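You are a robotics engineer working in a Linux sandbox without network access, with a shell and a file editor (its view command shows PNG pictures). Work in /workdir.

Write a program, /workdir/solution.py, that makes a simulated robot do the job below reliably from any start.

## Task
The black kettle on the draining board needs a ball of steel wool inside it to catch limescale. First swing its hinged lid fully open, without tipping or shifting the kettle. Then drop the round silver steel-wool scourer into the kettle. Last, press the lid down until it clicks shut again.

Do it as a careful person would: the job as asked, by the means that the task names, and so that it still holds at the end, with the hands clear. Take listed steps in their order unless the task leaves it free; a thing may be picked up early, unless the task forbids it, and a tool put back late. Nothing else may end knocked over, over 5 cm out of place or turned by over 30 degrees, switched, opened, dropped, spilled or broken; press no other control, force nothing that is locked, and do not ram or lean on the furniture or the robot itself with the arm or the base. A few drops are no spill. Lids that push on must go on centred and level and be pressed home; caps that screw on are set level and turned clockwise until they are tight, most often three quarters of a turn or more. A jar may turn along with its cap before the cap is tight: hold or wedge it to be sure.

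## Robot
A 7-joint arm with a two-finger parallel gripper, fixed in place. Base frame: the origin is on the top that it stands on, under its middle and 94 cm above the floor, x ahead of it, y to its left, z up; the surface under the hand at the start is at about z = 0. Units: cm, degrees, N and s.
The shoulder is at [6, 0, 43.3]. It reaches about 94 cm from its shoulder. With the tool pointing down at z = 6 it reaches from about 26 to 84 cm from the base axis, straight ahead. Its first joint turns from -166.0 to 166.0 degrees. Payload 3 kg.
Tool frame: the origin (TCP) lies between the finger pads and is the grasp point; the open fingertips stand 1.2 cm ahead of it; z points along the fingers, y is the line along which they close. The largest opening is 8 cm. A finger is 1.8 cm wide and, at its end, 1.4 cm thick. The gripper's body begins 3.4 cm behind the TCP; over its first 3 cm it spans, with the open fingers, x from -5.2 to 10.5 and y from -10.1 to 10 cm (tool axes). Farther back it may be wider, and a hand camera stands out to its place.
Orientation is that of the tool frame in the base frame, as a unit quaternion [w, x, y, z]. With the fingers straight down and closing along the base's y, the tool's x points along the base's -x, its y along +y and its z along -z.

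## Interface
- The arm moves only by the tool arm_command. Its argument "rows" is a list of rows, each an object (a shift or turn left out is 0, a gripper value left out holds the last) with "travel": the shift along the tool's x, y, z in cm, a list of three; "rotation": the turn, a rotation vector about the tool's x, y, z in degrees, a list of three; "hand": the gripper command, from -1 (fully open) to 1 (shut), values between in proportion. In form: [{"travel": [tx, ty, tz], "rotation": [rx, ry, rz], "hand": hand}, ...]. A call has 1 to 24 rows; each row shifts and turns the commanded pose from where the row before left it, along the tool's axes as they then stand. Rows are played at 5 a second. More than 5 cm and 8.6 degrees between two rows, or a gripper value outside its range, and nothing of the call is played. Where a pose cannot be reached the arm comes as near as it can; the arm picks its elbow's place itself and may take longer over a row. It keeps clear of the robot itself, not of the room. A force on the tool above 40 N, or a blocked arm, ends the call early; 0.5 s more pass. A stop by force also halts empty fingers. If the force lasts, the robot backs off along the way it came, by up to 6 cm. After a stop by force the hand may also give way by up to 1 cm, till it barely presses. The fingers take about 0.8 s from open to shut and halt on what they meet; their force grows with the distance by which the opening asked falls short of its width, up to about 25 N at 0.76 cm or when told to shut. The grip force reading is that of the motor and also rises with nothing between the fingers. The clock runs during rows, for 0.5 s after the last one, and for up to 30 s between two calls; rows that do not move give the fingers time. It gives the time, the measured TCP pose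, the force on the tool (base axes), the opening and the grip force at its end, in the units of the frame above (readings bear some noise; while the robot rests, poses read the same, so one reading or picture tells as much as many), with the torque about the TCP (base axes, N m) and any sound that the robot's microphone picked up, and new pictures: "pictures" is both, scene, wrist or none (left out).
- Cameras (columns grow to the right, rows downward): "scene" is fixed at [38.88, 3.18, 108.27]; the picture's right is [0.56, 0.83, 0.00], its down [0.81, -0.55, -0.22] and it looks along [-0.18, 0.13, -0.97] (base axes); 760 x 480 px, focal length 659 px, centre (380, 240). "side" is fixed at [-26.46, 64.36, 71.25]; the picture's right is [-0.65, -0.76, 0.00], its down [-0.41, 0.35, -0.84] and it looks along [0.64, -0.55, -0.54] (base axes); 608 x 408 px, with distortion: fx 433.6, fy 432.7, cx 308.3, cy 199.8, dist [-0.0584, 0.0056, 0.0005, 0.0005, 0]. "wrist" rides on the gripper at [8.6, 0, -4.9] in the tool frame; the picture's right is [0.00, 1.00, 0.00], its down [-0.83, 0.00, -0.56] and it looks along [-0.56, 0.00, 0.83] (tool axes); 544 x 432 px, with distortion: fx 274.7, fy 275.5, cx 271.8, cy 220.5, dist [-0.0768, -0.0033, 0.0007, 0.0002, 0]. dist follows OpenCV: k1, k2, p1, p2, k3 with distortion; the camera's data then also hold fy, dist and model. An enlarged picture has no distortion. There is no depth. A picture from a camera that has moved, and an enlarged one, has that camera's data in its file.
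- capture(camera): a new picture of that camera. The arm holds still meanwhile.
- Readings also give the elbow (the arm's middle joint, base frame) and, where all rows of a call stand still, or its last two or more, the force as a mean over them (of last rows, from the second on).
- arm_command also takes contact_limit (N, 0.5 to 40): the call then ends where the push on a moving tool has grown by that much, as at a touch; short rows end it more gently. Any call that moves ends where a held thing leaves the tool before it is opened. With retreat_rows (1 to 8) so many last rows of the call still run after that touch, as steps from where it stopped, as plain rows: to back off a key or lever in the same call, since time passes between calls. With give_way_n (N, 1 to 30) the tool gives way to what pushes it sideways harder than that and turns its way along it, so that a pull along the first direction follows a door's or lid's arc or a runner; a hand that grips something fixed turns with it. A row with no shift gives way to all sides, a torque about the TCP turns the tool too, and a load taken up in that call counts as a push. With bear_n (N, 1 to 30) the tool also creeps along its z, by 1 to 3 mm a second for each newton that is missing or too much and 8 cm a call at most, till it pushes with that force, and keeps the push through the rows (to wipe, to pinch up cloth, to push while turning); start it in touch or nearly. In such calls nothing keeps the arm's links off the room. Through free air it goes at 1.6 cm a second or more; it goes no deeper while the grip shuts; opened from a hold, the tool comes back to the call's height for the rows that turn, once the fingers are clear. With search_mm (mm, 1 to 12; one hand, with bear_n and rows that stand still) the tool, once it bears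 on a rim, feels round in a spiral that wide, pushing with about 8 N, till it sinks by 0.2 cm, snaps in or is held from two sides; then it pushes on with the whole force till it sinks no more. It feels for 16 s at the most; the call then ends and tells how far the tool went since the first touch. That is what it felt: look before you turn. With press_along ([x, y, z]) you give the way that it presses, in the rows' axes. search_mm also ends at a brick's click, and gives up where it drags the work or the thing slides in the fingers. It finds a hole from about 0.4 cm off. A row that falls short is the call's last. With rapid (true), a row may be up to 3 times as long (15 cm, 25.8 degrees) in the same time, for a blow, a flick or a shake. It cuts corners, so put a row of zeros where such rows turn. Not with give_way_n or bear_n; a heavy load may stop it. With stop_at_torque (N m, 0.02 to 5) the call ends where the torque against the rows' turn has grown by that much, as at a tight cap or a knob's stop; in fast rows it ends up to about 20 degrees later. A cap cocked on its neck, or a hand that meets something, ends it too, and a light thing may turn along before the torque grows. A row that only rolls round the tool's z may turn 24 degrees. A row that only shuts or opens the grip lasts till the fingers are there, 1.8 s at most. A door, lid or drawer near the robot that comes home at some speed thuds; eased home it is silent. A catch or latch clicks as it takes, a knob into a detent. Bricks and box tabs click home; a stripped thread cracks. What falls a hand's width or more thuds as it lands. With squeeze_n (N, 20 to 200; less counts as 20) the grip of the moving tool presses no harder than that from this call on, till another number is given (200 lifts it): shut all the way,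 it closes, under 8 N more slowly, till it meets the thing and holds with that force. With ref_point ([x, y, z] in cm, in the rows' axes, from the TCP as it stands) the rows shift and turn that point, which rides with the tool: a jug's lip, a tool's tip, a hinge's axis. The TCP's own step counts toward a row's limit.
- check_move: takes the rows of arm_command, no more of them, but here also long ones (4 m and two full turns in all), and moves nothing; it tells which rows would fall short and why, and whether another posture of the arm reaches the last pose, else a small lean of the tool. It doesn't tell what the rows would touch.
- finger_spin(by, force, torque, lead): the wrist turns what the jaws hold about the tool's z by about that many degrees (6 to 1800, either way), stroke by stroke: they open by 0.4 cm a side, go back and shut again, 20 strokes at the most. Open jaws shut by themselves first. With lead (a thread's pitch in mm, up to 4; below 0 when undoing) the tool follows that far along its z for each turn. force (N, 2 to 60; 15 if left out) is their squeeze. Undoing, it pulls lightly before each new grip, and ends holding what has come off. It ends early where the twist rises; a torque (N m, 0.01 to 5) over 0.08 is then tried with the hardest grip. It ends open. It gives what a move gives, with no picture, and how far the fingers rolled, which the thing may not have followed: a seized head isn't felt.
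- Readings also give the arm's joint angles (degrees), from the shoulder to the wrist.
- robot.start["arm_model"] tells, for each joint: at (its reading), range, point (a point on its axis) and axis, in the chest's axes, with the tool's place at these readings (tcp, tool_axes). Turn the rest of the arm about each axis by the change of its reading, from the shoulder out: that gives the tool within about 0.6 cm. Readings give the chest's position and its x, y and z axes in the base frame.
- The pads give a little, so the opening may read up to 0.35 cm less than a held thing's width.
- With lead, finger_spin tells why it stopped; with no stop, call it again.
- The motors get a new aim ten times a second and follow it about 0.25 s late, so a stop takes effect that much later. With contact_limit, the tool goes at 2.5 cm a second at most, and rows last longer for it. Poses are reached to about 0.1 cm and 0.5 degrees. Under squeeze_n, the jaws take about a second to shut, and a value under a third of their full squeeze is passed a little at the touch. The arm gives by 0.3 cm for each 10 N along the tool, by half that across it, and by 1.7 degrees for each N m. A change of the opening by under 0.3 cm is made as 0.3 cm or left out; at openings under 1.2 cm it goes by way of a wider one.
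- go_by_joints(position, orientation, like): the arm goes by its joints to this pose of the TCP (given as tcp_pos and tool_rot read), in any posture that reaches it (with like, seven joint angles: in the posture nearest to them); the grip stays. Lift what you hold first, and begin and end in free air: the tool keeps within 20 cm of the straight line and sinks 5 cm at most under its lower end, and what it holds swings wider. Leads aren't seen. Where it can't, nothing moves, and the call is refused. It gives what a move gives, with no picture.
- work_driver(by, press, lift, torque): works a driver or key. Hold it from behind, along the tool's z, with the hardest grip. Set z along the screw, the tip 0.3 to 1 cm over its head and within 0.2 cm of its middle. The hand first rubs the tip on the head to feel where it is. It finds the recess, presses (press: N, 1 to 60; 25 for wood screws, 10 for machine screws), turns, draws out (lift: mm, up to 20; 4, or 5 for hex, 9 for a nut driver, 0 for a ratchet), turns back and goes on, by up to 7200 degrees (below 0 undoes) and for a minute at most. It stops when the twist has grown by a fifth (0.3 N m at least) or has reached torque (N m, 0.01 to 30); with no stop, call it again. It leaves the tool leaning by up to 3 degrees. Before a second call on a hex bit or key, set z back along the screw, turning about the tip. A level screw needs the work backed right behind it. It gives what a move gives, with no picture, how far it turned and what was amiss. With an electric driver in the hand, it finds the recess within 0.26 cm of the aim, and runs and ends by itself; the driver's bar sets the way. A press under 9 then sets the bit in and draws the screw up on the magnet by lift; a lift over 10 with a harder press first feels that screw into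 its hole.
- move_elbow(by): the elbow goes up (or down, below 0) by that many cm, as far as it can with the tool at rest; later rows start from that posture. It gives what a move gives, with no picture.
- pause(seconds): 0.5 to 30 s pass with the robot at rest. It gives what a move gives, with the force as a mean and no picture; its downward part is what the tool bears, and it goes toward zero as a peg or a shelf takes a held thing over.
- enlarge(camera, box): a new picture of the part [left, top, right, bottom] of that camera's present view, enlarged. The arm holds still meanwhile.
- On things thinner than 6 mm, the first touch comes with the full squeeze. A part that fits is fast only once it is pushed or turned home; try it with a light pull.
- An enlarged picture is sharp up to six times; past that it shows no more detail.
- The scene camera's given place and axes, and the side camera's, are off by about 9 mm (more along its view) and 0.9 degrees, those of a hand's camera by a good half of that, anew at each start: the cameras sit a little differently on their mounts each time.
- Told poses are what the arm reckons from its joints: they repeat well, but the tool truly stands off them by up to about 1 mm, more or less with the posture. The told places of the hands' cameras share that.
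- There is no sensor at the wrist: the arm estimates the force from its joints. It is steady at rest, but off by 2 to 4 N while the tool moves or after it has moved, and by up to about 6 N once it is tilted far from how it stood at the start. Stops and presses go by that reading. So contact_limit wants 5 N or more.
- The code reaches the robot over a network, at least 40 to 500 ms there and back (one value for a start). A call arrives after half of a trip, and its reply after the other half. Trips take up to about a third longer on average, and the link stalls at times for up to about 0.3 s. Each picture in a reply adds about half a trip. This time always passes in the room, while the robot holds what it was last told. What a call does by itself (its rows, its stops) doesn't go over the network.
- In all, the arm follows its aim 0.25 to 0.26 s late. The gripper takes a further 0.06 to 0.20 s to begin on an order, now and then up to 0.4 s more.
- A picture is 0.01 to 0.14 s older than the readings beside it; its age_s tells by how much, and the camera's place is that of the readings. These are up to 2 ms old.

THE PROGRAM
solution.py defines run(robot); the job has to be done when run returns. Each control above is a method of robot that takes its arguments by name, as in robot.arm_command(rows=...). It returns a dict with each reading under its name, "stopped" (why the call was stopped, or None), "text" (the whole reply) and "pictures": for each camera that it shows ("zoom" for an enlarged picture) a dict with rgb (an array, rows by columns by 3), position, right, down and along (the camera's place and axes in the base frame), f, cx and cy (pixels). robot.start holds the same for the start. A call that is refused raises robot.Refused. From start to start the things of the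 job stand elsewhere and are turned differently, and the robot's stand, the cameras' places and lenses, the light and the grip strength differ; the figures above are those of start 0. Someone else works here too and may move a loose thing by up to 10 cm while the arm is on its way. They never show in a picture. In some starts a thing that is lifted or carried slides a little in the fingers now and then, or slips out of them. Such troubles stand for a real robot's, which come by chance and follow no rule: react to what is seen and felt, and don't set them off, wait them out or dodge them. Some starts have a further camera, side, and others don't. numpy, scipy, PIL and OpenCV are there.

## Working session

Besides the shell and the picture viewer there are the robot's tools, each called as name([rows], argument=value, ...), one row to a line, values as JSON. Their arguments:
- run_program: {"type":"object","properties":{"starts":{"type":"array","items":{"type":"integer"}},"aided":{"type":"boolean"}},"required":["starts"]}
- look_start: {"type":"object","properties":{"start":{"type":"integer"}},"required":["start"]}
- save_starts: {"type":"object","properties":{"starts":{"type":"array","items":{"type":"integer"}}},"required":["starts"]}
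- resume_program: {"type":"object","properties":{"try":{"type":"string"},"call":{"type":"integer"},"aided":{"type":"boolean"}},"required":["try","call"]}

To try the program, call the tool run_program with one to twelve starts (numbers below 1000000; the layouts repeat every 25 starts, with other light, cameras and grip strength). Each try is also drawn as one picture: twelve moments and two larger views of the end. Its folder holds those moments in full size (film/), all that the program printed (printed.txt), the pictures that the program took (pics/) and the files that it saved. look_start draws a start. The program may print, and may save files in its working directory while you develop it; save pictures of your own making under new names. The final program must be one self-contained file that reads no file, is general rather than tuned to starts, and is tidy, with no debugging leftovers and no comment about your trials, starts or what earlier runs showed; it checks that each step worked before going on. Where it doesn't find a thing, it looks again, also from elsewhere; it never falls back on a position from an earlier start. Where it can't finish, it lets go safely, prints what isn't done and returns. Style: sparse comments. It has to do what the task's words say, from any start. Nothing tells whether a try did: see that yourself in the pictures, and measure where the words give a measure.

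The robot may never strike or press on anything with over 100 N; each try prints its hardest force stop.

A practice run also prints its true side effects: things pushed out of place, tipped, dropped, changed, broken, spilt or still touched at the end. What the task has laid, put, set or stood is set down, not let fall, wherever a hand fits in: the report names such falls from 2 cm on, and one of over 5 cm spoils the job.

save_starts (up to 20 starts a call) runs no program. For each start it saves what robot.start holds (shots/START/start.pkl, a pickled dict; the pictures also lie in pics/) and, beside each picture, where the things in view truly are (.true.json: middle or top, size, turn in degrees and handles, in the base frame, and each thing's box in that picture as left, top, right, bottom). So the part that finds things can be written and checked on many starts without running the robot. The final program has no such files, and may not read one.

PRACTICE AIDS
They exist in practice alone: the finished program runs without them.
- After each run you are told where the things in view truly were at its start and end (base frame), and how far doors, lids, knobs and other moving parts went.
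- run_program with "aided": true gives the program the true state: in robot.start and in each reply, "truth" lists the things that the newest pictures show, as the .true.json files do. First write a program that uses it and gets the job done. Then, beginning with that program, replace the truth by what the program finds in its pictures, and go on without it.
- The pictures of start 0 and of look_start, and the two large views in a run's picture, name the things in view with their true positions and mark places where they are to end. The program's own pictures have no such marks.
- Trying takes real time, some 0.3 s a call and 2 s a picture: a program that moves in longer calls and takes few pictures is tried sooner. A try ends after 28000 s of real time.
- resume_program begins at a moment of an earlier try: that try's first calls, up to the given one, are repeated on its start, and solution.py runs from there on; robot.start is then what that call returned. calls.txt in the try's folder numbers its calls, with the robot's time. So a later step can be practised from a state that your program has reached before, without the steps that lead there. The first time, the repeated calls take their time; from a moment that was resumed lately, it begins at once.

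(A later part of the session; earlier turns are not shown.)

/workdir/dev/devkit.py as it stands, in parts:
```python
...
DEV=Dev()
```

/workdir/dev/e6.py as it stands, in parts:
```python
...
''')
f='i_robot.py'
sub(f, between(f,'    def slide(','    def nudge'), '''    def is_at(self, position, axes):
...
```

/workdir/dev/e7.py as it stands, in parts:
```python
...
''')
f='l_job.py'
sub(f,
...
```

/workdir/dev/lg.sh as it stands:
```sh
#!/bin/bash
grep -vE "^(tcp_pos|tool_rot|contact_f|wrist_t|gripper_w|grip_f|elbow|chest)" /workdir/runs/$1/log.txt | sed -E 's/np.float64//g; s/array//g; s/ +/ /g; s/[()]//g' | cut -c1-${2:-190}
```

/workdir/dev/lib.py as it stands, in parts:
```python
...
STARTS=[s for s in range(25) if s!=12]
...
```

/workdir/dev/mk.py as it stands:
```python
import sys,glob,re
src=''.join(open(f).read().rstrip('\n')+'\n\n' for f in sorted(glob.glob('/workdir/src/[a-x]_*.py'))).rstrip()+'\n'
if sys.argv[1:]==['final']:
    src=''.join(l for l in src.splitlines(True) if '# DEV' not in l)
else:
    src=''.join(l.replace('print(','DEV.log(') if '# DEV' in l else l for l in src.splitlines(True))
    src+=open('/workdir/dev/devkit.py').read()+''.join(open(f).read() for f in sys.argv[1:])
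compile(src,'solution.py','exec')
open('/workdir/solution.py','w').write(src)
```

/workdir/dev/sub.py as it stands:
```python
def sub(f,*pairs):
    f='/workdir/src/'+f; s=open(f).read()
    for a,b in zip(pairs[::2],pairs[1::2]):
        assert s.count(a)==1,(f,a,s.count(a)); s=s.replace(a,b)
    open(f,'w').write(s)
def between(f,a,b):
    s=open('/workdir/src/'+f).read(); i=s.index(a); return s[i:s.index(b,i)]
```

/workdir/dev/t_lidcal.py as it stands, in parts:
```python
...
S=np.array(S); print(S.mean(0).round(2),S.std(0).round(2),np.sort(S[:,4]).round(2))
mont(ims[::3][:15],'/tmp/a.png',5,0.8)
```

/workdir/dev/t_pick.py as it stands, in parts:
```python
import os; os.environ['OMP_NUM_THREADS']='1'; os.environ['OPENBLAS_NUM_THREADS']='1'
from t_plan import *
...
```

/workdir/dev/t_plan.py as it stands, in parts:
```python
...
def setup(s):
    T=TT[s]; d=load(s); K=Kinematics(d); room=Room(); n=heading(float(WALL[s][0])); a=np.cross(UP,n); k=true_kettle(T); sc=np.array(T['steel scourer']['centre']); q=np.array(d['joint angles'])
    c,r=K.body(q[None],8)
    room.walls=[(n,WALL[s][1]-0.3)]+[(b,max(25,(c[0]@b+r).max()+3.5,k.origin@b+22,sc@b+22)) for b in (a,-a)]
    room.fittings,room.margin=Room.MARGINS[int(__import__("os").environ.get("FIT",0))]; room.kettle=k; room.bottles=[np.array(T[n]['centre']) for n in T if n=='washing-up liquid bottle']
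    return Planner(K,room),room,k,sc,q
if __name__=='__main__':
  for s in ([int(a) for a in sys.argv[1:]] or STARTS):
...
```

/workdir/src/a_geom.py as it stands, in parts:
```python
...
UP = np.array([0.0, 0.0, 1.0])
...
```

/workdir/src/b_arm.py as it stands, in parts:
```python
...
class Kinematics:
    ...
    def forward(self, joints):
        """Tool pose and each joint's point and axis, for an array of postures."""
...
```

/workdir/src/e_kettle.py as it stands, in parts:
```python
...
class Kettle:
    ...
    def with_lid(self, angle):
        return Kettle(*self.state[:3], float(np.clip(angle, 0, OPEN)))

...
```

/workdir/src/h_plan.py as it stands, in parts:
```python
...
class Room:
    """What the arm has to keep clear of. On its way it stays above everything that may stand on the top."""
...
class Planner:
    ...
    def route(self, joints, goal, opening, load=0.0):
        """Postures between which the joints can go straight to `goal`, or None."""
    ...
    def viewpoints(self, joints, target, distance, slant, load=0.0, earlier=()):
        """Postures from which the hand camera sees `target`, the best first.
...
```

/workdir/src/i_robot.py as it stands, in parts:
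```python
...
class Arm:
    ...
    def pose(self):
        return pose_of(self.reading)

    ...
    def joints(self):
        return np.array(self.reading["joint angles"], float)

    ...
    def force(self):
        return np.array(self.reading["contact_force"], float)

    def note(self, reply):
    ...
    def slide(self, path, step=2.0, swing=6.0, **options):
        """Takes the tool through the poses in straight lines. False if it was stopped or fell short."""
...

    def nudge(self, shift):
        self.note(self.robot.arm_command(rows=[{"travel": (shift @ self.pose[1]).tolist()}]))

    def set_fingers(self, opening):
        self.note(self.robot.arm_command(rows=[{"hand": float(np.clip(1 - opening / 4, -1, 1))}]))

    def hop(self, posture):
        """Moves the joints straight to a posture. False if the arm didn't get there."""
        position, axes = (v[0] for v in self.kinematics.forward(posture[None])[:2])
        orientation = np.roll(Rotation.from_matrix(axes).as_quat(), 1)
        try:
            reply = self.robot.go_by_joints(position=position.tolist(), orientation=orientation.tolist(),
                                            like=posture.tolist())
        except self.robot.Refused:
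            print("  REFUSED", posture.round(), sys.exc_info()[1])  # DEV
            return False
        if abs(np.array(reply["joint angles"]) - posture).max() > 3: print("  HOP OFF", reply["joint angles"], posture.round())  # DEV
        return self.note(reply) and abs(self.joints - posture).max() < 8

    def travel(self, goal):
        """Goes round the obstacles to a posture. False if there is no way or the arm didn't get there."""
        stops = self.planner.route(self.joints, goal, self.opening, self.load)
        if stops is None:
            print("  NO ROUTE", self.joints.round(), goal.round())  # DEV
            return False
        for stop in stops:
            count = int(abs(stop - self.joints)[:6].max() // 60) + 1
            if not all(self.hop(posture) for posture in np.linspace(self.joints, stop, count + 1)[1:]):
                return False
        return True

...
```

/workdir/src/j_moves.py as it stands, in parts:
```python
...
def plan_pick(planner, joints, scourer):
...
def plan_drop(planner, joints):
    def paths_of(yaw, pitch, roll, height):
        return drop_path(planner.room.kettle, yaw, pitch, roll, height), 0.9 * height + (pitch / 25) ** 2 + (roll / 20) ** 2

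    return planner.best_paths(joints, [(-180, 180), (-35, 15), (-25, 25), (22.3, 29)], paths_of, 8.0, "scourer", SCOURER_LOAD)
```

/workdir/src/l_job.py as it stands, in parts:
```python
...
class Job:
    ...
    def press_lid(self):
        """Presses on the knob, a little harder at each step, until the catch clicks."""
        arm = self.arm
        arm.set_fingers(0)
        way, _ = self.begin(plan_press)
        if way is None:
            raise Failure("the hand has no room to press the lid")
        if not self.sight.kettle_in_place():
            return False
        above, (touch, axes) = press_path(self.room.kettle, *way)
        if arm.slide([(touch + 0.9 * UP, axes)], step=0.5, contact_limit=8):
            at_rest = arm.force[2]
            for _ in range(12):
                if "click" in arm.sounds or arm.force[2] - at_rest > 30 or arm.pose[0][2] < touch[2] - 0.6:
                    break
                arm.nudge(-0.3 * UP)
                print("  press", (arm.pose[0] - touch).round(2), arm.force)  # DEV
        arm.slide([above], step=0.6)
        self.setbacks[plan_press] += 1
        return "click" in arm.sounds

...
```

run_program(starts=[109,124,101,104], aided=true)

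```text
start 109: the program ran to its end; ended at 151 s after 92 calls; force stops 0; side effects: none; picture: runs/015_start109/film.png
truly, at the start (base frame, cm): kettle lid middle [3.0, -31.3, 19.9], turned to -0.0 degrees (shut 0.0, open 82.0); steel scourer middle [27.8, -29.1, 1.8], turned 1.0 degrees; kettle middle [1.6, -33.7, 9.8], turned -118.0 degrees; kitchen light switch middle [30.1, -31.4, 34.1], turned to 5.0 degrees (shut -5.0, open 5.0); washing-up liquid bottle flip lid middle [29.9, -1.9, 20.6], turned to 176.0 degrees (shut 0.0, open 185.0); washing-up liquid bottle cap middle [31.7, 0.3, 20.3], turned -39.0 degrees
truly, at the end (base frame, cm): kettle lid middle [3.1, -31.3, 19.9], turned to -0.0 degrees (shut 0.0, open 82.0); steel scourer middle [6.2, -30.2, 5.9], turned -133.0 degrees; kettle middle [1.7, -33.8, 9.8], turned -118.0 degrees; kitchen light switch middle [30.1, -31.4, 34.1], turned to 5.0 degrees (shut -5.0, open 5.0); kettle switch middle [-7.9, -31.3, 2.2], turned to 0.0 degrees (shut 0.0, open 14.0)
truly, parts that move: kettle lid turns from 0 (shut) to 82 (open) degrees: -0 at the start, -0 to 82 on the way, -0 at the end; kitchen light switch turns from -5 (shut) to 5 (open) degrees: 5 at the start, 5 to 5 on the way, 5 at the end; washing-up liquid bottle flip lid turns from 0 (shut) to 185 (open) degrees: 176 at the start, 176 to 176 on the way, 176 at the end; kettle switch turns from 0 (shut) to 14 (open) degrees: -0 at the start, -0 to -0 on the way, 0 at the end; tap temperature swivel turns from -45 (shut) to 45 (open) degrees: 0 at the start, 0 to 0 on the way, 0 at the end

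start 124: the program ran to its end; ended at 135 s after 84 calls; force stops 0; side effects: none; picture: runs/015_start124/film.png
truly, at the start (base frame, cm): kettle lid middle [0.7, -26.8, 19.9], turned to -0.0 degrees (shut 0.0, open 82.0); steel scourer middle [33.2, 20.5, 1.8], turned -162.0 degrees; kettle middle [-1.2, -28.8, 9.8], turned -133.0 degrees; kitchen light switch middle [37.2, -24.3, 34.1], turned to 5.0 degrees (shut -5.0, open 5.0); kettle switch middle [-9.9, -24.0, 2.2], turned to -0.0 degrees (shut 0.0, open 14.0)
truly, at the end (base frame, cm): kettle lid middle [0.9, -26.7, 19.9], turned to -0.0 degrees (shut 0.0, open 82.0); steel scourer middle [-0.2, -28.7, 6.0], turned 80.0 degrees; kettle middle [-1.1, -28.7, 9.8], turned -133.0 degrees; kettle switch middle [-9.8, -23.9, 2.2], turned to 0.0 degrees (shut 0.0, open 14.0); kitchen light switch middle [37.2, -24.3, 34.1], turned to 5.0 degrees (shut -5.0, open 5.0)
truly, parts that move: kettle lid turns from 0 (shut) to 82 (open) degrees: -0 at the start, -0 to 82 on the way, -0 at the end; kitchen light switch turns from -5 (shut) to 5 (open) degrees: 5 at the start, 5 to 5 on the way, 5 at the end; kettle switch turns from 0 (shut) to 14 (open) degrees: -0 at the start, -0 to -0 on the way, 0 at the end; washing-up liquid bottle flip lid turns from 0 (shut) to 185 (open) degrees: 176 at the start, 176 to 176 on the way, 176 at the end; tap lever turns from 0 (shut) to 26 (open) degrees: -0 at the start, -0 to -0 on the way, -0 at the end; tap temperature swivel turns from -45 (shut) to 45 (open) degrees: 0 at the start, 0 to 0 on the way, 0 at the end; tap spout turns from -75 (shut) to 75 (open) degrees: -27.8 at the start, -27.8 to -27.8 on the way, -27.8 at the end

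start 101: the program ran to its end; ended at 150 s after 80 calls; force stops 1, the hardest at 66 N; side effects: none; picture: runs/015_start101/film.png
truly, at the start (base frame, cm): kettle lid middle [24.8, 31.7, 19.9], turned to -0.0 degrees (shut 0.0, open 82.0); steel scourer middle [-4.8, 45.4, 1.8], turned 89.0 degrees; kettle middle [22.6, 30.0, 9.8], turned -140.0 degrees; kitchen light switch middle [43.5, 44.1, 34.1], turned to 5.0 degrees (shut -5.0, open 5.0); washing-up liquid bottle flip lid middle [4.2, 64.7, 20.6], turned to 176.0 degrees (shut 0.0, open 185.0); washing-up liquid bottle cap middle [3.9, 67.6, 20.3], turned 6.0 degrees; kettle switch middle [14.6, 35.9, 2.2], turned to -0.0 degrees (shut 0.0, open 14.0)
truly, at the end (base frame, cm): kettle lid middle [24.9, 32.0, 19.9], turned to -0.0 degrees (shut 0.0, open 82.0); steel scourer middle [25.4, 32.4, 5.9], turned 131.0 degrees; kettle middle [22.7, 30.3, 9.8], turned -140.0 degrees; kitchen light switch middle [43.5, 44.1, 34.1], turned to 5.0 degrees (shut -5.0, open 5.0); kettle switch middle [14.7, 36.2, 2.2], turned to 0.0 degrees (shut 0.0, open 14.0); washing-up liquid bottle flip lid middle [4.2, 64.7, 20.6], turned to 176.0 degrees (shut 0.0, open 185.0); washing-up liquid bottle cap middle [3.9, 67.6, 20.3], turned 6.0 degrees
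truly, parts that move: kettle lid turns from 0 (shut) to 82 (open) degrees: -0 at the start, -0 to 82 on the way, -0 at the end; kitchen light switch turns from -5 (shut) to 5 (open) degrees: 5 at the start, 5 to 5 on the way, 5 at the end; washing-up liquid bottle flip lid turns from 0 (shut) to 185 (open) degrees: 176 at the start, 176 to 176 on the way, 176 at the end; kettle switch turns from 0 (shut) to 14 (open) degrees: -0 at the start, -0 to -0 on the way, 0 at the end

start 104: the program ran to its end; ended at 145 s after 83 calls; force stops 0; side effects: none; picture: runs/015_start104/film.png
truly, at the start (base frame, cm): kettle lid middle [46.2, 11.3, 19.9], turned to -0.0 degrees (shut 0.0, open 82.0); steel scourer middle [16.0, 34.9, 1.8], turned 132.0 degrees; kettle middle [44.1, 13.2, 9.8], turned 138.0 degrees; washing-up liquid bottle flip lid middle [41.7, 32.4, 20.6], turned to 176.0 degrees (shut 0.0, open 185.0); washing-up liquid bottle cap middle [43.6, 34.7, 20.3], turned -39.0 degrees; kitchen light switch middle [51.3, 4.0, 34.1], turned to 5.0 degrees (shut -5.0, open 5.0); washing-up liquid bottle middle [43.6, 34.7, 10.2], turned -39.0 degrees; kettle switch middle [48.7, 22.0, 2.2], turned to -0.0 degrees (shut 0.0, open 14.0); tap lever middle [75.2, 47.0, 31.0], turned to -0.0 degrees (shut 0.0, open 26.0); tap temperature swivel middle [77.1, 45.1, 30.5], turned to 0.0 degrees (shut -45.0, open 45.0)
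truly, at the end (base frame, cm): kettle lid middle [46.2, 11.4, 19.9], turned to -0.0 degrees (shut 0.0, open 82.0); steel scourer middle [49.3, 12.1, 5.9], turned -151.0 degrees; kettle middle [44.1, 13.3, 9.8], turned 137.0 degrees; kitchen light switch middle [51.3, 4.0, 34.1], turned to 5.0 degrees (shut -5.0, open 5.0); washing-up liquid bottle flip lid middle [41.7, 32.4, 20.6], turned to 176.0 degrees (shut 0.0, open 185.0); washing-up liquid bottle cap middle [43.6, 34.7, 20.3], turned -39.0 degrees; kettle switch middle [48.9, 22.0, 2.2], turned to 0.0 degrees (shut 0.0, open 14.0); washing-up liquid bottle middle [43.6, 34.7, 10.2], turned -39.0 degrees
truly, parts that move: kettle lid turns from 0 (shut) to 82 (open) degrees: -0 at the start, -0 to 82 on the way, -0 at the end; washing-up liquid bottle flip lid turns from 0 (shut) to 185 (open) degrees: 176 at the start, 176 to 176 on the way, 176 at the end; kitchen light switch turns from -5 (shut) to 5 (open) degrees: 5 at the start, 5 to 5 on the way, 5 at the end; kettle switch turns from 0 (shut) to 14 (open) degrees: -0 at the start, -0 to -0 on the way, 0 at the end; tap lever turns from 0 (shut) to 26 (open) degrees: -0 at the start, -0 to -0 on the way, -0 at the end; tap temperature swivel turns from -45 (shut) to 45 (open) degrees: 0 at the start, 0 to 0 on the way, 0 at the end
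```

```bash
cd /workdir; dev/lg.sh 015_start101 230; echo; dev/lg.sh 015_start109 | grep -vE "^(limits|in place| press)"; echo; dev/lg.sh 015_start124 | grep -vE "^(in place| press)"
```

```text
walls [0.5, 45.0, 54, 90.5, 59.9, 11, -179.5, 20.0, 0, -89.5, 26.7, 1]
limits [0, 45.0, 90, 54.7, -180, 25.0, -89, 25.0]
search kettle [[24.5, 32.2, 0. ]]
limits [0, 45.0, 90, 54.7, -180, 25.0, -89, 25.0]
kettle fit [ 24.98 32.02 220.07 0. ] [-0.05 -0.14 0.72 -0.06 -0. -0.12] [0.86 0.85 0.76 0.77] err [0.05 0.01] 0.1 lid -0.0 #6
limits [0, 45.0, 90, 54.7, -180, 25.0, -89, 25.0]
walls [0.2, 45.0, 332, 90.2, 60.0, 36, -179.8, 20.0, 0, -89.8, 20.9, 17]
limits [0, 45.0, 90, 54.9, -90, 24.0]
== opening the lid 18.8
plan plan_swing [ -0.5 3.5 -79.8 1. 0.5] [ 5. -29. 59. 158. 37. 41. -187.] 2.4 1.5, 1.2
 HOP OFF [8.9, -26.4, 54.9, 158.1, 33.2, 39.3, -184.3] [ 5. -29. 59. 158. 37. 41. -187.]
in place [ 0.05 0.01 -0.31 0. ] [0.79] err [0. 0.01] -0.2 lid -0.0 #7
in place [ 0. -0.02 0.22 0. ] [0.79] err [0.01 0.05] -0.0 lid -0.0 #8
knob 2.28 [ 0.8 -0.3 1.1] [ -9. -8. 73. 161. 19. 19. -173.]
 arc 2.29 [3.8 0.1 1.4] [0.04 0.1 0.12] [ 25. -38. 50. 171. 44. 43. -186.]
in place [-0.01 0.04 0.23 -0.1 ] [0.89] err [-0.01 0.03] 0.2 lid 82.0 #9
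inside [ 0.4 -0.1 6.5] -0.42 0.007 [-4.8, 45.4, 1.8] #9
== dropping the scourer in 47.5
search scourer [[-5.3, 45. , 0. ], [ 3.7, 67.5, 0. ], [-3.8, 78.7, 0. ]]
bottles [[ 5.7, 66. , 0. ], 1.07] [3.9, 67.6, 10.2] #9
limits [0, 45.0, 90, 77.0, -90, 24.0]
 HOP OFF [96.1, -2.3, 4.7, 142.5, 0.6, 40.1, -84.1] [101. -2. -0. 143. 1. 40. -84.]
scourer [-4.95 45.4 1.8 ] 0.6 0.161 [-4.8, 45.4, 1.8] #10
limits [0, 45.0, 90, 77.0, -90, 24.0]
bottles [[ 5. , 66.4, 0. ], 1.2] [3.9, 67.6, 10.2] #10
limits [0, 45.0, 90, 77.4, -90, 24.0]
 HOP OFF [94.6, 1.2, 7.1, 139.0, 4.1, 38.7, -155.9] [ 103. 1. -1. 139. 4. 39. -156.]
 HOP OFF [96.2, 1.9, 8.5, 138.2, -2.5, 38.2, -142.0] [ 104. 2. 1. 138. -2. 38. -142.]
scourer [-4.85 45.4 1.8 ] 0.6 0.139 [-4.8, 45.4, 1.8] #11
limits [0, 45.0, 90, 77.4, -90, 24.0]
scourer [-4.91 45.39 1.8 ] 0.6 0.138 [-4.8, 45.4, 1.8] #11
bottles [[ 5.1, 66.4, 0. ], 0.81, [ 1.1, 73.4, 0. ], 0.3] [3.9, 67.6, 10.2] #11
limits [0, 45.0, 90, 77.4, -90, 24.0]
plan plan_pick [-83.6 -1.6 0.3 -0.1 31.4 -3.2 1.5 -1.2 -1. ] [ 79. 2. 28. 135. -1. 46. -169.] 5.3 1.5, 1.2
 HOP OFF [95.8, 1.4, 11.1, 135.2, -1.0, 46.2, -168.9] [ 79. 2. 28. 135. -1. 46. -169.]
plan plan_pick [-1.648e+02 -5.000e-01 2.000e-01 -1.000e-01 3.040e+01 -2.000e+00
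 2.200e+00 -2.000e-01 3.400e+00] [ 86. 0. 19. 140. 1. 36. -91.] 4.5 1.5, 1.2
 HOP OFF [92.7, 0.3, 12.2, 140.1, 1.0, 36.1, -91.1] [ 86. 0. 19. 140. 1. 36. -91.]
scourer [-5. 45.38 1.8 ] 0.6 0.169 [-4.8, 45.4, 1.8] #12
scourer [-4.92 45.42 1.8 ] 0.6 0.181 [-4.8, 45.4, 1.8] #13
scourer [-4.83 45.51 1.8 ] 0.6 0.181 [-4.8, 45.4, 1.8] #14
 HOP OFF [91.8, 34.3, 7.1, 137.4, -22.8, 9.3, -75.0] [ 93. 34. 6. 138. -20. 9. -78.]
scourer [-4.72 45.46 1.8 ] 0.6 0.155 [-4.8, 45.4, 1.8] #15
grasp 4.6 [-4.62 45.48 2.03] [ 96. 44. 3. 133. -25. 4. -73.] [ 97. 44. 2. 133. -21. 3. -76.]
 HOP OFF [85.0, 0.2, 20.0, 140.2, 0.9, 36.0, -91.0] [ 93. 0. 12. 140. 1. 36. -91.]
plan plan_drop [ 12.1 -19.7 4.1 22.5] [ 46. -11. 12. 138. 4. 73. -178.] 3.5 1.5, 1.2
in place [-0.05 0.02 0.08 -0.17] [0.76] err [ 0.02 -0. ] 0.3 lid 82.0 #16
 STOP/HEARD None thud [25.51, 32.59, 22.7] [0.8, 0.6, 1.2] 8.0
in place [ 0.04 -0.01 -0.1 -0.26] [0.82] err [-0.01 0.01] 0.2 lid 82.0 #17
inside [-0.3 -0.1 6.5] 0.6 0.195 [25.2, 32.3, 5.9] #17
== pressing the lid shut 108.1
plan plan_swing [180.2 2.1 81.4 0. 0.8] [ 31. -48. 37. 166. 31. 59. 0.] 2.4 1.5, 1.2
in place [-0.07 -0.04 -0.23 0.19] [0.88] err [ 0.07 -0.02] -0.0 lid 82.0 #18
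in place [ 0.01 -0. -0.08 1.03] [0.83] err [ 0.06 -0.03] -0.1 lid 82.0 #19
knob 2.29 [-0.6 -1.2 2.2] [ 31. -34. 42. 171. 35. 41. 0.]
 arc 2.28 [-1.4 -3.1 0.5] [ 0.01 0.03 -0.03] [ 10. -5. 50. 158. 10. 27. 11.]
plan plan_press [24.3 0. 0.3] [ 40. -19. 20. 156. 9. 42. 28.] 7.5 1.5, 1.2
in place [0.15 0.18 0.06 0. ] [0.8] err [0.04 0.03] 0.9 lid 2.9 #20
 press [0.04 0.07 0.62] [-0.1 0.1 1.1]
 press [0.11 0.09 0.36] [-0.8 1.3 2.2]
 press [0.15 0.05 0.28] [-1.3 -0.5 7.2]
 press [0.2 0.09 0.17] [-0.5 0.2 10.7]
 STOP/HEARD stopped in row 1: the force on the tool passed its limit at 66 N the readings are from after the stop; the commanded pose is now the measured one click [26.26, 33.05, 23.89] [-1.1, -1.6, 0.7] 1.0
 press [ 0.13 0.1 -0.03] [-1.2 -0.6 1. ]
cpu 19 clock 149.9 pictures 21

walls [44.5, 24.7, 2, 134.5, 20.0, 0, -135.5, 24.7, 17, -45.5, 46.3, 42]
search kettle [[ 4.5, -30.2, 0. ], [28.2, 28.5, 0. ], [50.7, 12.2, 0. ]]
 HOP OFF [-82.3, -35.5, -1.4, 162.9, -6.8, 58.2, -174.2] [ -86. -35. 3. 163. -4. 58. -176.]
kettle fit [ 3.13 -30.96 241.72 0. ] [ 0.32 -0.49 -0.34 -0.37 -0.61 -0.16] [0.74 0.83 0.82 0.81] err [-0.03 0. ] -0.3 lid -0.0 #7
walls [44.8, 20.4, 25, 134.8, 20.9, 1, -135.2, 29.3, 4, -45.2, 45.1, 421]
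== opening the lid 26.8
plan plan_swing [ 0.1 8.9 -66.2 0.3 0.9] [-81. -27. -17. 165. -5. 49. 26.] 2.7 1.5, 1.2
knob 2.28 [0.2 0.4 0.9] [-78. -14. -20. 169. -3. 32. 24.]
 arc 2.28 [4.1 3.1 6.5] [-0.03 0.02 0.15] [-77. -6. -25. 148. 3. 53. 15.]
inside [-0.1 -0.2 6.5] -0.42 0.011 [27.8, -29.1, 1.8] #10
== dropping the scourer in 53.8
search scourer [[ 27.7, -30. , 0. ], [31.5, 0. , 0. ], [36.7, 15. , 0. ]]
bottles [[32.7, 1. , 0. ], 1.07, [27.7, -4. , 0. ], 0.42, [ 26.7, -30. , 0. ], 0.29] [31.7, 0.3, 10.2] #10
scourer [ 28.06 -29.31 1.8 ] 0.57 0.14 [27.8, -29.1, 1.8] #11
bottles [[30.1, -1.3, 0. ], 1.03, [35.1, 3.7, 0. ], 0.56, [ 26.1, -29.3, 0. ], 0.48] [31.7, 0.3, 10.2] #11
scourer [ 28.1 -29.21 1.8 ] 0.59 0.149 [27.8, -29.1, 1.8] #12
scourer [ 28.06 -29.3 1.8 ] 0.57 0.141 [27.8, -29.1, 1.8] #12
bottles [[30.1, -1.3, 0. ], 0.81, [ 26.1, -29.3, 0. ], 0.47, [35.1, 3.7, 0. ], 0.45] [31.7, 0.3, 10.2] #12
plan plan_pick [-35.9 -21.2 -14. -0.8 34.6 2.4 4.6 3.5 -25. ] [-11. -52. -64. 166. -4. 48. -28.] 1.4 1.5, 1.2
scourer [ 28.15 -29.12 1.8 ] 0.56 0.154 [27.8, -29.1, 1.8] #13
scourer [ 28.03 -29.24 1.8 ] 0.58 0.139 [27.8, -29.1, 1.8] #14
scourer [ 28.05 -29.29 1.8 ] 0.57 0.143 [27.8, -29.1, 1.8] #15
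scourer [ 27.56 -28.92 1.8 ] 0.59 0.152 [27.8, -29.1, 1.8] #16
grasp 4.85 [ 26.81 -28.44 2.8 ] [ 74. -55. -148. 156. 2. -28. -55.] [ 75. -55. -149. 155. 0. -28. -53.]
plan plan_drop [180. 2.1 -4.3 26.4] [ -97. -41. 5. 164. 0. 60. -155.] 3.4 1.5, 1.2
 HOP OFF [-82.1, -34.2, -12.5, 153.8, -6.1, 73.5, -95.5] [ -94. -38. -10. 156. -7. 71. -125.]
 STOP/HEARD the held thing left the tool; the commanded pose is now the measured one None [3.31, -30.29, 39.63] [-0.2, -0.5, 0.5] 0.0
inside [-1.9 2.2 6.5] 0.47 0.166 [6.2, -30.2, 5.9] #17
== pressing the lid shut 114.5
plan plan_swing [ -0.1 5.8 -66.3 0.4 0.2] [-140. -15. 37. 142. 14. 66. 6.] 2.7 1.5, 1.2
knob 2.28 [-0.1 -0.3 0.8] [-139. -7. 38. 148. 11. 53. 8.]
 arc 2.28 [-0.8 -3.3 0.1] [-0.01 -0.08 -0.03] [-130. -18. 41. 169. 27. 33. 4.]
plan plan_press [-91.8 4.4 0.2] [-108. -34. 16. 167. 11. 51. -11.] 6.1 1.5, 1.2
 STOP/HEARD None click [3.81, -29.76, 23.91] [3.2, 9.9, 20.4] 0.0
cpu 28 clock 151.2 pictures 21

walls [45.0, 23.0, 7, 135.0, 20.0, 0, -135.0, 39.1, 15, -45.0, 45.1, 60]
limits [45, 25.0, 135, 25.0, -135, 40.7, -45, 45.1]
search kettle [[ 2. , -26.5, 0. ], [88.3, 71. , 0. ], [-46.7, 61. , 0. ]]
limits [45, 25.0, 135, 25.0, -135, 40.7, -45, 45.1]
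kettle fit [ 0.92 -26.52 227.08 0. ] [ 0.39 -0.3 -0.35 0.31 -0.29 -0.09] [0.75 0.82 0.77 0.8 ] err [-0. 0.04] 0.1 lid -0.0 #6
limits [45, 25.0, 135, 25.0, -135, 40.7, -45, 45.1]
walls [44.8, 24.4, 10, 134.8, 20.0, 1, -135.2, 45.3, 9, -45.2, 44.3, 210]
limits [45, 24.0, -135, 41.0, -45, 44.3]
== opening the lid 13.6
plan plan_swing [ -0.2 19.3 -68. 0.1 0.6] [-97. -25. -11. 164. 5. 58. 24.] 2.7 1.5, 1.2
knob 2.27 [-2.6 -2.4 -0.1] [-92. -16. -13. 170. 8. 43. 22.]
 arc 2.29 [0.2 2.1 5.8] [-0.01 0.02 0.2 ] [-96. -15. -15. 158. 2. 50. 22.]
inside [-0.5 -0.9 6.5] -0.42 0.004 [33.2, 20.5, 1.8] #9
== dropping the scourer in 37.5
search scourer [[33.8, 20.2, 0. ], [32.3, 8.2, 0. ], [-22.5, 27. , 0. ]]
bottles [[30.8, 9.2, 0. ], 1.02, [64.8, 9.2, 0. ], 0.27] None #9
limits [45, 39.4, -135, 41.0, -45, 44.3]
scourer [33.4 20.52 1.8 ] 0.6 0.103 [33.2, 20.5, 1.8] #10
limits [45, 61.2, -135, 41.0, -45, 44.3]
bottles [[31.4, 8.5, 0. ], 0.98, [65.4, 9.5, 0. ], 0.25] [32.1, 9.1, 10.2] #10
limits [45, 61.2, -135, 41.0, -45, 44.3]
scourer [33.27 20.54 1.8 ] 0.6 0.093 [33.2, 20.5, 1.8] #11
limits [45, 61.1, -135, 41.0, -45, 44.3]
scourer [33.31 20.55 1.8 ] 0.6 0.091 [33.2, 20.5, 1.8] #11
bottles [[32.3, 7.6, 0. ], 1.33] [32.1, 9.1, 10.2] #11
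limits [45, 61.1, -135, 41.0, -45, 44.3]
plan plan_pick [-68.6 -3.7 3.1 0. 35.3 2.5 -0.5 10.1 -1.6] [ 49. -28. -18. 158. -2. 49. 103.] 3.7 1.5, 1.2
scourer [33.25 20.6 1.8 ] 0.6 0.095 [33.2, 20.5, 1.8] #12
scourer [33.29 20.54 1.8 ] 0.6 0.088 [33.2, 20.5, 1.8] #13
scourer [33.24 20.46 1.8 ] 0.6 0.097 [33.2, 20.5, 1.8] #14
scourer [33.34 20.59 1.8 ] 0.6 0.115 [33.2, 20.5, 1.8] #15
grasp 3.91 [33.42 20.62 2.21] [ 44. 39. 0. 151. 23. -6. 90.] [ 43. 39. 1. 151. 24. -7. 89.]
 HOP OFF [56.2, 3.5, -18.8, 163.0, 5.9, 16.1, 100.4] [ 53. 4. -15. 163. 6. 16. 101.]
 HOP OFF [54.7, -4.5, -19.8, 163.4, 0.8, 22.7, 102.9] [ 52. -4. -16. 163. 2. 23. 102.]
plan plan_drop [-180. 1.8 -19.6 26.2] [-113. -45. 23. 164. 1. 71. -145.] 3.1 1.5, 1.2
 HOP OFF [-105.1, -43.0, 14.8, 153.9, -6.4, 80.9, -137.9] [-110. -44. 19. 154. -4. 80. -141.]
 HOP OFF [-107.8, -43.7, 18.3, 164.3, -2.1, 71.4, -142.1] [-113. -45. 23. 164. 1. 71. -145.]
inside [2.1 0.6 6.5] 0.59 0.108 [-0.2, -28.7, 5.9] #17
== pressing the lid shut 100.4
plan plan_swing [ -0.1 15.7 -69.2 0.4 0.5] [-145. -27. 34. 152. 21. 65. 6.] 2.7 1.5, 1.2
 HOP OFF [-110.4, -37.5, 15.0, 161.0, 3.7, 62.8, -27.1] [-114. -38. 19. 161. 6. 63. -29.]
 HOP OFF [-140.6, -26.0, 29.6, 152.3, 18.5, 64.3, 8.5] [-145. -27. 34. 152. 21. 65. 6.]
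knob 2.27 [-1.6 1. 2.1] [-139. -17. 31. 158. 18. 50. 9.]
 arc 2.27 [-4.2 -4.5 -0.6] [ 0.04 -0.03 -0.06] [-133. -21. 36. 171. 30. 44. 8.]
plan plan_press [-122.2 11.4 2.2] [-139. -47. 43. 167. 32. 68. -5.] 4.7 1.5, 1.2
 HOP OFF [-134.9, -44.6, 38.2, 167.5, 29.2, 66.1, -2.1] [-139. -47. 43. 167. 32. 68. -5.]
 STOP/HEARD None click [1.91, -25.58, 24.08] [1.2, 3.1, 9.5] 0.0
cpu 20 clock 135.1 pictures 21
```

View /workdir/runs/015_start101/film.png

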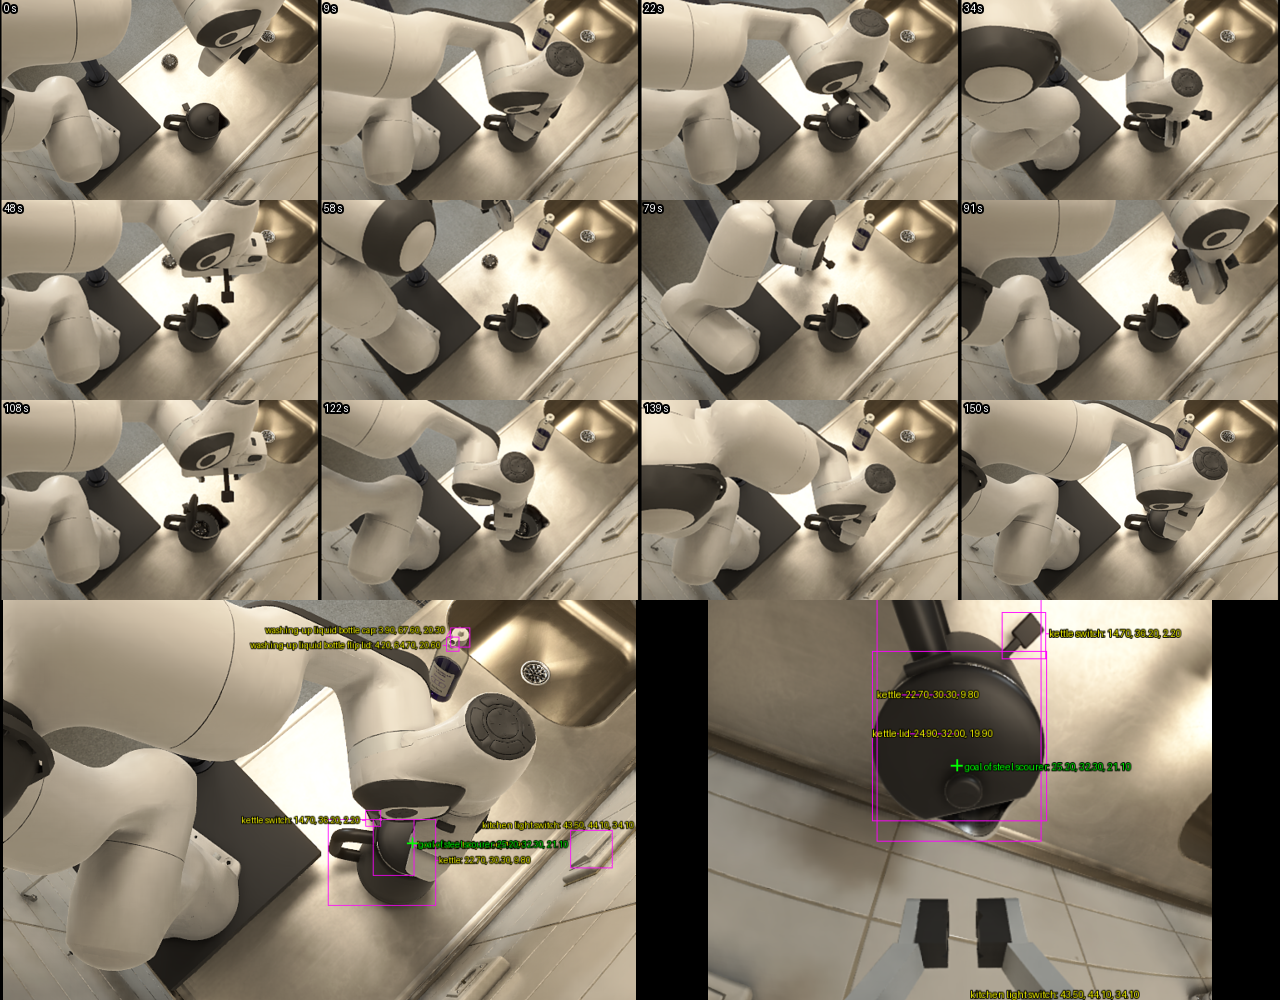

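```bash
cd /workdir; tail -12 runs/015_start101/calls.txt; cat > dev/x2.py <<'EOF'

def run(robot):
    arm=Arm(robot,Room()); p0,A=arm.pose
    touch=p0*[1,1,0]+23.9*UP
    def go(z,step=0.5): arm.slide([(touch+z*UP,A)],step=step)
    def reopen():
        go(1.5); arm.set_fingers(4.6); go(-1.4); arm.set_fingers(0); go(-0.6,0.2); arm.set_fingers(4.6); go(1.5); arm.set_fingers(0); go(0.9)
    def press(tag,size,rows=1,**kw):
        arm.sounds=''; out=[]
        for i in range(40):
            r=robot.arm_command(rows=[{"travel":[0,0,size/rows]}]*rows,**kw); arm.reading=r
            out.append(f"{r['tcp_pos'][2]-23.9:.2f}:{r['contact_force'][2]:.0f}"+(' STOP '+r['stopped'][:90] if r['stopped'] else ''))
            if r.get('heard') or r['tcp_pos'][2]<23.5 or r['contact_force'][2]>32: break
        print(tag,' '.join(out[-5:]),r.get('heard'),r['gripper_width'])
        robot.pause(seconds=0.5); arm.reading=robot.pause(seconds=0.5)
    for tag,size,rows,kw in [('A',0.3,1,{}),('A',0.3,1,{}),('A',0.3,1,{}),('A15',0.3,1,dict(contact_limit=15)),('A15',0.3,1,dict(contact_limit=15)),('B',0.1,1,dict(contact_limit=10)),('B',0.1,1,dict(contact_limit=10)),('B',0.1,1,dict(contact_limit=10)),('C',0.3,6,dict(contact_limit=15)),('C',0.3,6,dict(contact_limit=15))]:
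        press(tag,size,rows,**kw); reopen()
EOF
cd dev; python3 mk.py x2.py
```

```text
69 130.8 s arm_command
70 132.4 s arm_command
71 135.1 s go_by_joints
72 135.4 s capture
73 139.4 s arm_command
74 140.3 s arm_command
75 141.3 s arm_command
76 142.3 s arm_command
77 143.3 s arm_command
78 144.5 s arm_command
79 146.3 s pause
80 149.9 s arm_command
```

resume_program(try="015_start101", call=73)

```text
start 101: the program ran to its end; ended at 396 s after 189 calls; force stops 1, the hardest at 66 N; side effects: none; picture: runs/016_start101/film.png
truly, at the start (base frame, cm): kettle lid middle [24.8, 31.7, 19.9], turned to -0.0 degrees (shut 0.0, open 82.0); steel scourer middle [-4.8, 45.4, 1.8], turned 89.0 degrees; kettle middle [22.6, 30.0, 9.8], turned -140.0 degrees; kitchen light switch middle [43.5, 44.1, 34.1], turned to 5.0 degrees (shut -5.0, open 5.0); washing-up liquid bottle flip lid middle [4.2, 64.7, 20.6], turned to 176.0 degrees (shut 0.0, open 185.0); washing-up liquid bottle cap middle [3.9, 67.6, 20.3], turned 6.0 degrees; kettle switch middle [14.6, 35.9, 2.2], turned to -0.0 degrees (shut 0.0, open 14.0)
truly, at the end (base frame, cm): kettle lid middle [25.8, 32.4, 20.2], turned to 2.9 degrees (shut 0.0, open 82.0); steel scourer middle [25.5, 32.4, 5.9], turned 130.0 degrees; kettle middle [23.6, 30.7, 9.8], turned -141.0 degrees; kitchen light switch middle [43.5, 44.1, 34.1], turned to 5.0 degrees (shut -5.0, open 5.0); kettle switch middle [15.7, 36.6, 2.2], turned to 0.0 degrees (shut 0.0, open 14.0); washing-up liquid bottle flip lid middle [4.2, 64.7, 20.6], turned to 176.0 degrees (shut 0.0, open 185.0); washing-up liquid bottle cap middle [3.9, 67.6, 20.3], turned 6.0 degrees; washing-up liquid bottle middle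 [3.9, 67.6, 10.2], turned 6.0 degrees
truly, parts that move: kettle lid turns from 0 (shut) to 82 (open) degrees: -0 at the start, -0 to 82 on the way, 2.9 at the end; kitchen light switch turns from -5 (shut) to 5 (open) degrees: 5 at the start, 5 to 5 on the way, 5 at the end; washing-up liquid bottle flip lid turns from 0 (shut) to 185 (open) degrees: 176 at the start, 176 to 176 on the way, 176 at the end; kettle switch turns from 0 (shut) to 14 (open) degrees: -0 at the start, -0 to -0 on the way, 0 at the end
A 0.61:1 0.37:2 0.29:7 0.15:11 0.00:1 STOP stopped in row 1: the force on the tool passed its limit at 66 N (the readings are from af click 1.0
A 0.59:0 0.35:2 0.21:8 0.01:10 click 0.0
A 0.65:1 0.37:2 0.27:7 0.12:10 -0.01:14 click 0.0
A15 0.60:0 0.38:2 0.26:7 0.06:10 click 0.0
A15 0.64:1 0.38:1 0.27:6 0.08:9 -0.02:13 click 0.0
B -0.03:19 -0.06:22 -0.06:25 -0.06:27 -0.06:32 None 0.0
B 0.26:8 0.25:8 0.20:12 0.12:11 0.03:12 click 0.0
B 0.27:8 0.27:9 0.20:11 0.10:11 0.03:12 click 0.0
C 0.61:2 0.35:2 0.25:8 0.11:11 -0.05:14 click 0.0
C 0.65:0 0.34:2 0.25:7 0.11:11 -0.04:13 click 0.0
```

```bash
cd /workdir; cat > dev/x2.py <<'EOF'

def run(robot):
    for size in [0.3]*4+[0.04]*9:
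        r=robot.arm_command(rows=[{"travel":[0,0,size]}],contact_limit=12)
        print(np.round(np.array(r['tcp_pos'])-[26.1,33,23.9],2),r['contact_force'],r['wrist_torque'],r['gripper_width'],r['grip_force'],r.get('heard'),(r['stopped'] or '')[:80])
EOF
cd dev; python3 mk.py x2.py
```

```text
(no output)
```

resume_program(try="015_start101", call=73)

```text
start 101: the program ran to its end; ended at 152 s after 13 calls; force stops 0; side effects: kettle lid is still touched; picture: runs/017_start101/film.png
truly, at the start (base frame, cm): kettle lid middle [24.8, 31.7, 19.9], turned to -0.0 degrees (shut 0.0, open 82.0); steel scourer middle [-4.8, 45.4, 1.8], turned 89.0 degrees; kettle middle [22.6, 30.0, 9.8], turned -140.0 degrees; kitchen light switch middle [43.5, 44.1, 34.1], turned to 5.0 degrees (shut -5.0, open 5.0); washing-up liquid bottle flip lid middle [4.2, 64.7, 20.6], turned to 176.0 degrees (shut 0.0, open 185.0); washing-up liquid bottle cap middle [3.9, 67.6, 20.3], turned 6.0 degrees; kettle switch middle [14.6, 35.9, 2.2], turned to -0.0 degrees (shut 0.0, open 14.0)
truly, at the end (base frame, cm): kettle lid middle [24.9, 31.9, 19.9], turned to -0.0 degrees (shut 0.0, open 82.0); kettle middle [22.7, 30.2, 9.8], turned -141.0 degrees; kitchen light switch middle [43.5, 44.1, 34.1], turned to 5.0 degrees (shut -5.0, open 5.0); kettle switch middle [14.7, 36.1, 2.2], turned to 0.0 degrees (shut 0.0, open 14.0); washing-up liquid bottle flip lid middle [4.2, 64.7, 20.6], turned to 176.0 degrees (shut 0.0, open 185.0); washing-up liquid bottle cap middle [3.9, 67.6, 20.3], turned 6.0 degrees; washing-up liquid bottle middle [3.9, 67.6, 10.2], turned 6.0 degrees
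truly, parts that move: kettle lid turns from 0 (shut) to 82 (open) degrees: -0 at the start, -0 to 2.9 on the way, -0 at the end; kitchen light switch turns from -5 (shut) to 5 (open) degrees: 5 at the start, 5 to 5 on the way, 5 at the end; washing-up liquid bottle flip lid turns from 0 (shut) to 185 (open) degrees: 176 at the start, 176 to 176 on the way, 176 at the end; kettle switch turns from 0 (shut) to 14 (open) degrees: -0 at the start, -0 to -0 on the way, 0 at the end
[0.05 0.1  0.61] [-0.1, 0.1, 1.1] [-0.02, 0.0, -0.03] 0.0 22.8 None 
[0.08 0.11 0.37] [-0.8, 1.3, 2.2] [0.09, -0.05, -0.09] 0.0 22.9 None 
[0.14 0.12 0.29] [-1.3, -0.5, 7.2] [0.0, -0.09, -0.05] 0.0 23.2 None 
[0.18 0.13 0.15] [-0.5, 0.2, 10.7] [0.08, -0.18, -0.08] 0.0 22.8 None 
[0.19 0.14 0.11] [-1.1, 0.0, 10.3] [0.05, -0.17, -0.13] 0.0 22.8 None 
[0.21 0.16 0.1 ] [-1.2, -0.1, 10.4] [0.07, -0.18, -0.11] 0.0 22.2 None 
[0.21 0.17 0.06] [-1.2, -0.2, 10.4] [0.07, -0.18, -0.13] 0.0 22.6 click 
[0.23 0.16 0.01] [0.4, 1.5, 12.3] [-0.03, -0.11, -0.08] 0.0 22.6 None 
[0.24 0.17 0.  ] [0.5, 1.7, 12.1] [-0.05, -0.12, -0.07] 0.0 22.3 None 
[0.24 0.17 0.  ] [0.5, 1.8, 11.7] [-0.04, -0.12, -0.08] 0.0 22.8 None 
[ 0.24  0.17 -0.03] [0.3, 1.5, 12.5] [-0.06, -0.09, -0.09] 0.0 22.2 None 
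[ 0.25  0.18 -0.04] [0.3, 1.3, 12.9] [-0.06, -0.06, -0.08] 0.0 22.9 None 
[ 0.22  0.18 -0.04] [-0.7, -0.1, 16.6] [-0.08, -0.05, -0.08] 0.0 23.3 None
```

```bash
cd /workdir/dev; cat > e8.py <<'EOF'
from sub import *
f='i_robot.py'
sub(f,
'''        position, axes = (v[0] for v in self.kinematics.forward(posture[None])[:2])
''','''        position, axes, points, _ = (v[0] for v in self.kinematics.forward(posture[None]))
''',
between(f,'        if abs(np.array(reply["joint angles"])','    def travel'), '''        done = self.note(reply)
        strayed = np.linalg.norm(self.kinematics.forward(self.joints[None])[2][0] - points, axis=1).max()
        if strayed > 1.5 or abs(self.joints - posture).max() > 15: print("  HOP OFF", round(strayed, 1), reply["joint angles"], posture.round())  # DEV
        return done and strayed < 3 and abs(self.joints - posture).max() < 30

''',
between(f,'    def nudge','    def set_fingers'), '''    def nudge(self, shift):
        self.note(self.robot.arm_command(rows=[{"travel": (shift @ self.pose[1] / 2).tolist()}] * 2, contact_limit=15))

''')
f='l_job.py'
sub(f,'''        if arm.slide([(touch + 0.9 * UP, axes)], step=0.5, contact_limit=8):
            at_rest = arm.force[2]
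            for _ in range(12):
''','''        if arm.slide([(touch + 0.9 * UP, axes)], step=0.5, contact_limit=8):
            at_rest = arm.force[2]
            for _ in range(30):
''','arm.nudge(-0.3 * UP)','arm.nudge(-0.1 * UP)')
EOF
python3 e8.py; python3 mk.py
cat > t_carry.py <<'EOF'
import os; os.environ['OMP_NUM_THREADS']='1'; os.environ['OPENBLAS_NUM_THREADS']='1'
from t_plan import *
from multiprocessing import Pool
def one(s):
    P,room,k,sc,q=setup(s); room.kettle=k.with_lid(82); v=P.viewpoints(q,sc,30,18); q=v[0] if v else q
    q=plan_pick(P,q,sc)[0][1][0]
    for x,posts in plan_drop(P,q):
        r=P.route(q,posts[0],4,4.2)
        if r is not None: break
    J=np.vstack([np.linspace(a,b,20) for a,b in zip([q]+r,r)]); return s,P.kinematics.forward(J)[0],k.origin,sc,room.walls[0],room.bottles,abs(np.diff(J,axis=0)).max(1).sum()
if __name__=='__main__':
    ims=[]
    for s,p,k,sc,(n,d),B,L in Pool(2).map(one,STARTS,1):
        a=np.cross(UP,n); px=lambda v:(int(110+2*(v@a)),int(15+2*(d-v@n))); im=np.full((190,270,3),255,np.uint8)
        cv2.line(im,(0,15),(270,15),(0,0,0),2); cv2.line(im,(0,15+128),(270,15+128),(150,150,150),1)
        lo,hi=Room.PLATE; cv2.polylines(im,[np.array([px(np.array([x,y,0])) for x,y in((lo[0],lo[1]),(lo[0],hi[1]),(hi[0],hi[1]),(hi[0],lo[1]))])],True,(0,0,0))
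        cv2.circle(im,px(k),14,(0,0,0),1); cv2.circle(im,px(sc),7,(0,150,0),1)
        for b in B: cv2.circle(im,px(b),7,(200,0,200),1)
        cv2.polylines(im,[np.array([px(v) for v in p])],False,(0,0,255),1); cv2.putText(im,f'{s} zmax {p[:,2].max():.0f} L{L:.0f}',(3,182),0,0.45,(255,0,0)); cv2.rectangle(im,(0,0),(269,189),(200,200,200)); ims.append(im)
    cv2.imwrite('/tmp/a.png',np.vstack([np.hstack(ims[i:i+6]) for i in range(0,24,6)]))
EOF
python3 t_carry.py
```

```text
(no output)
```

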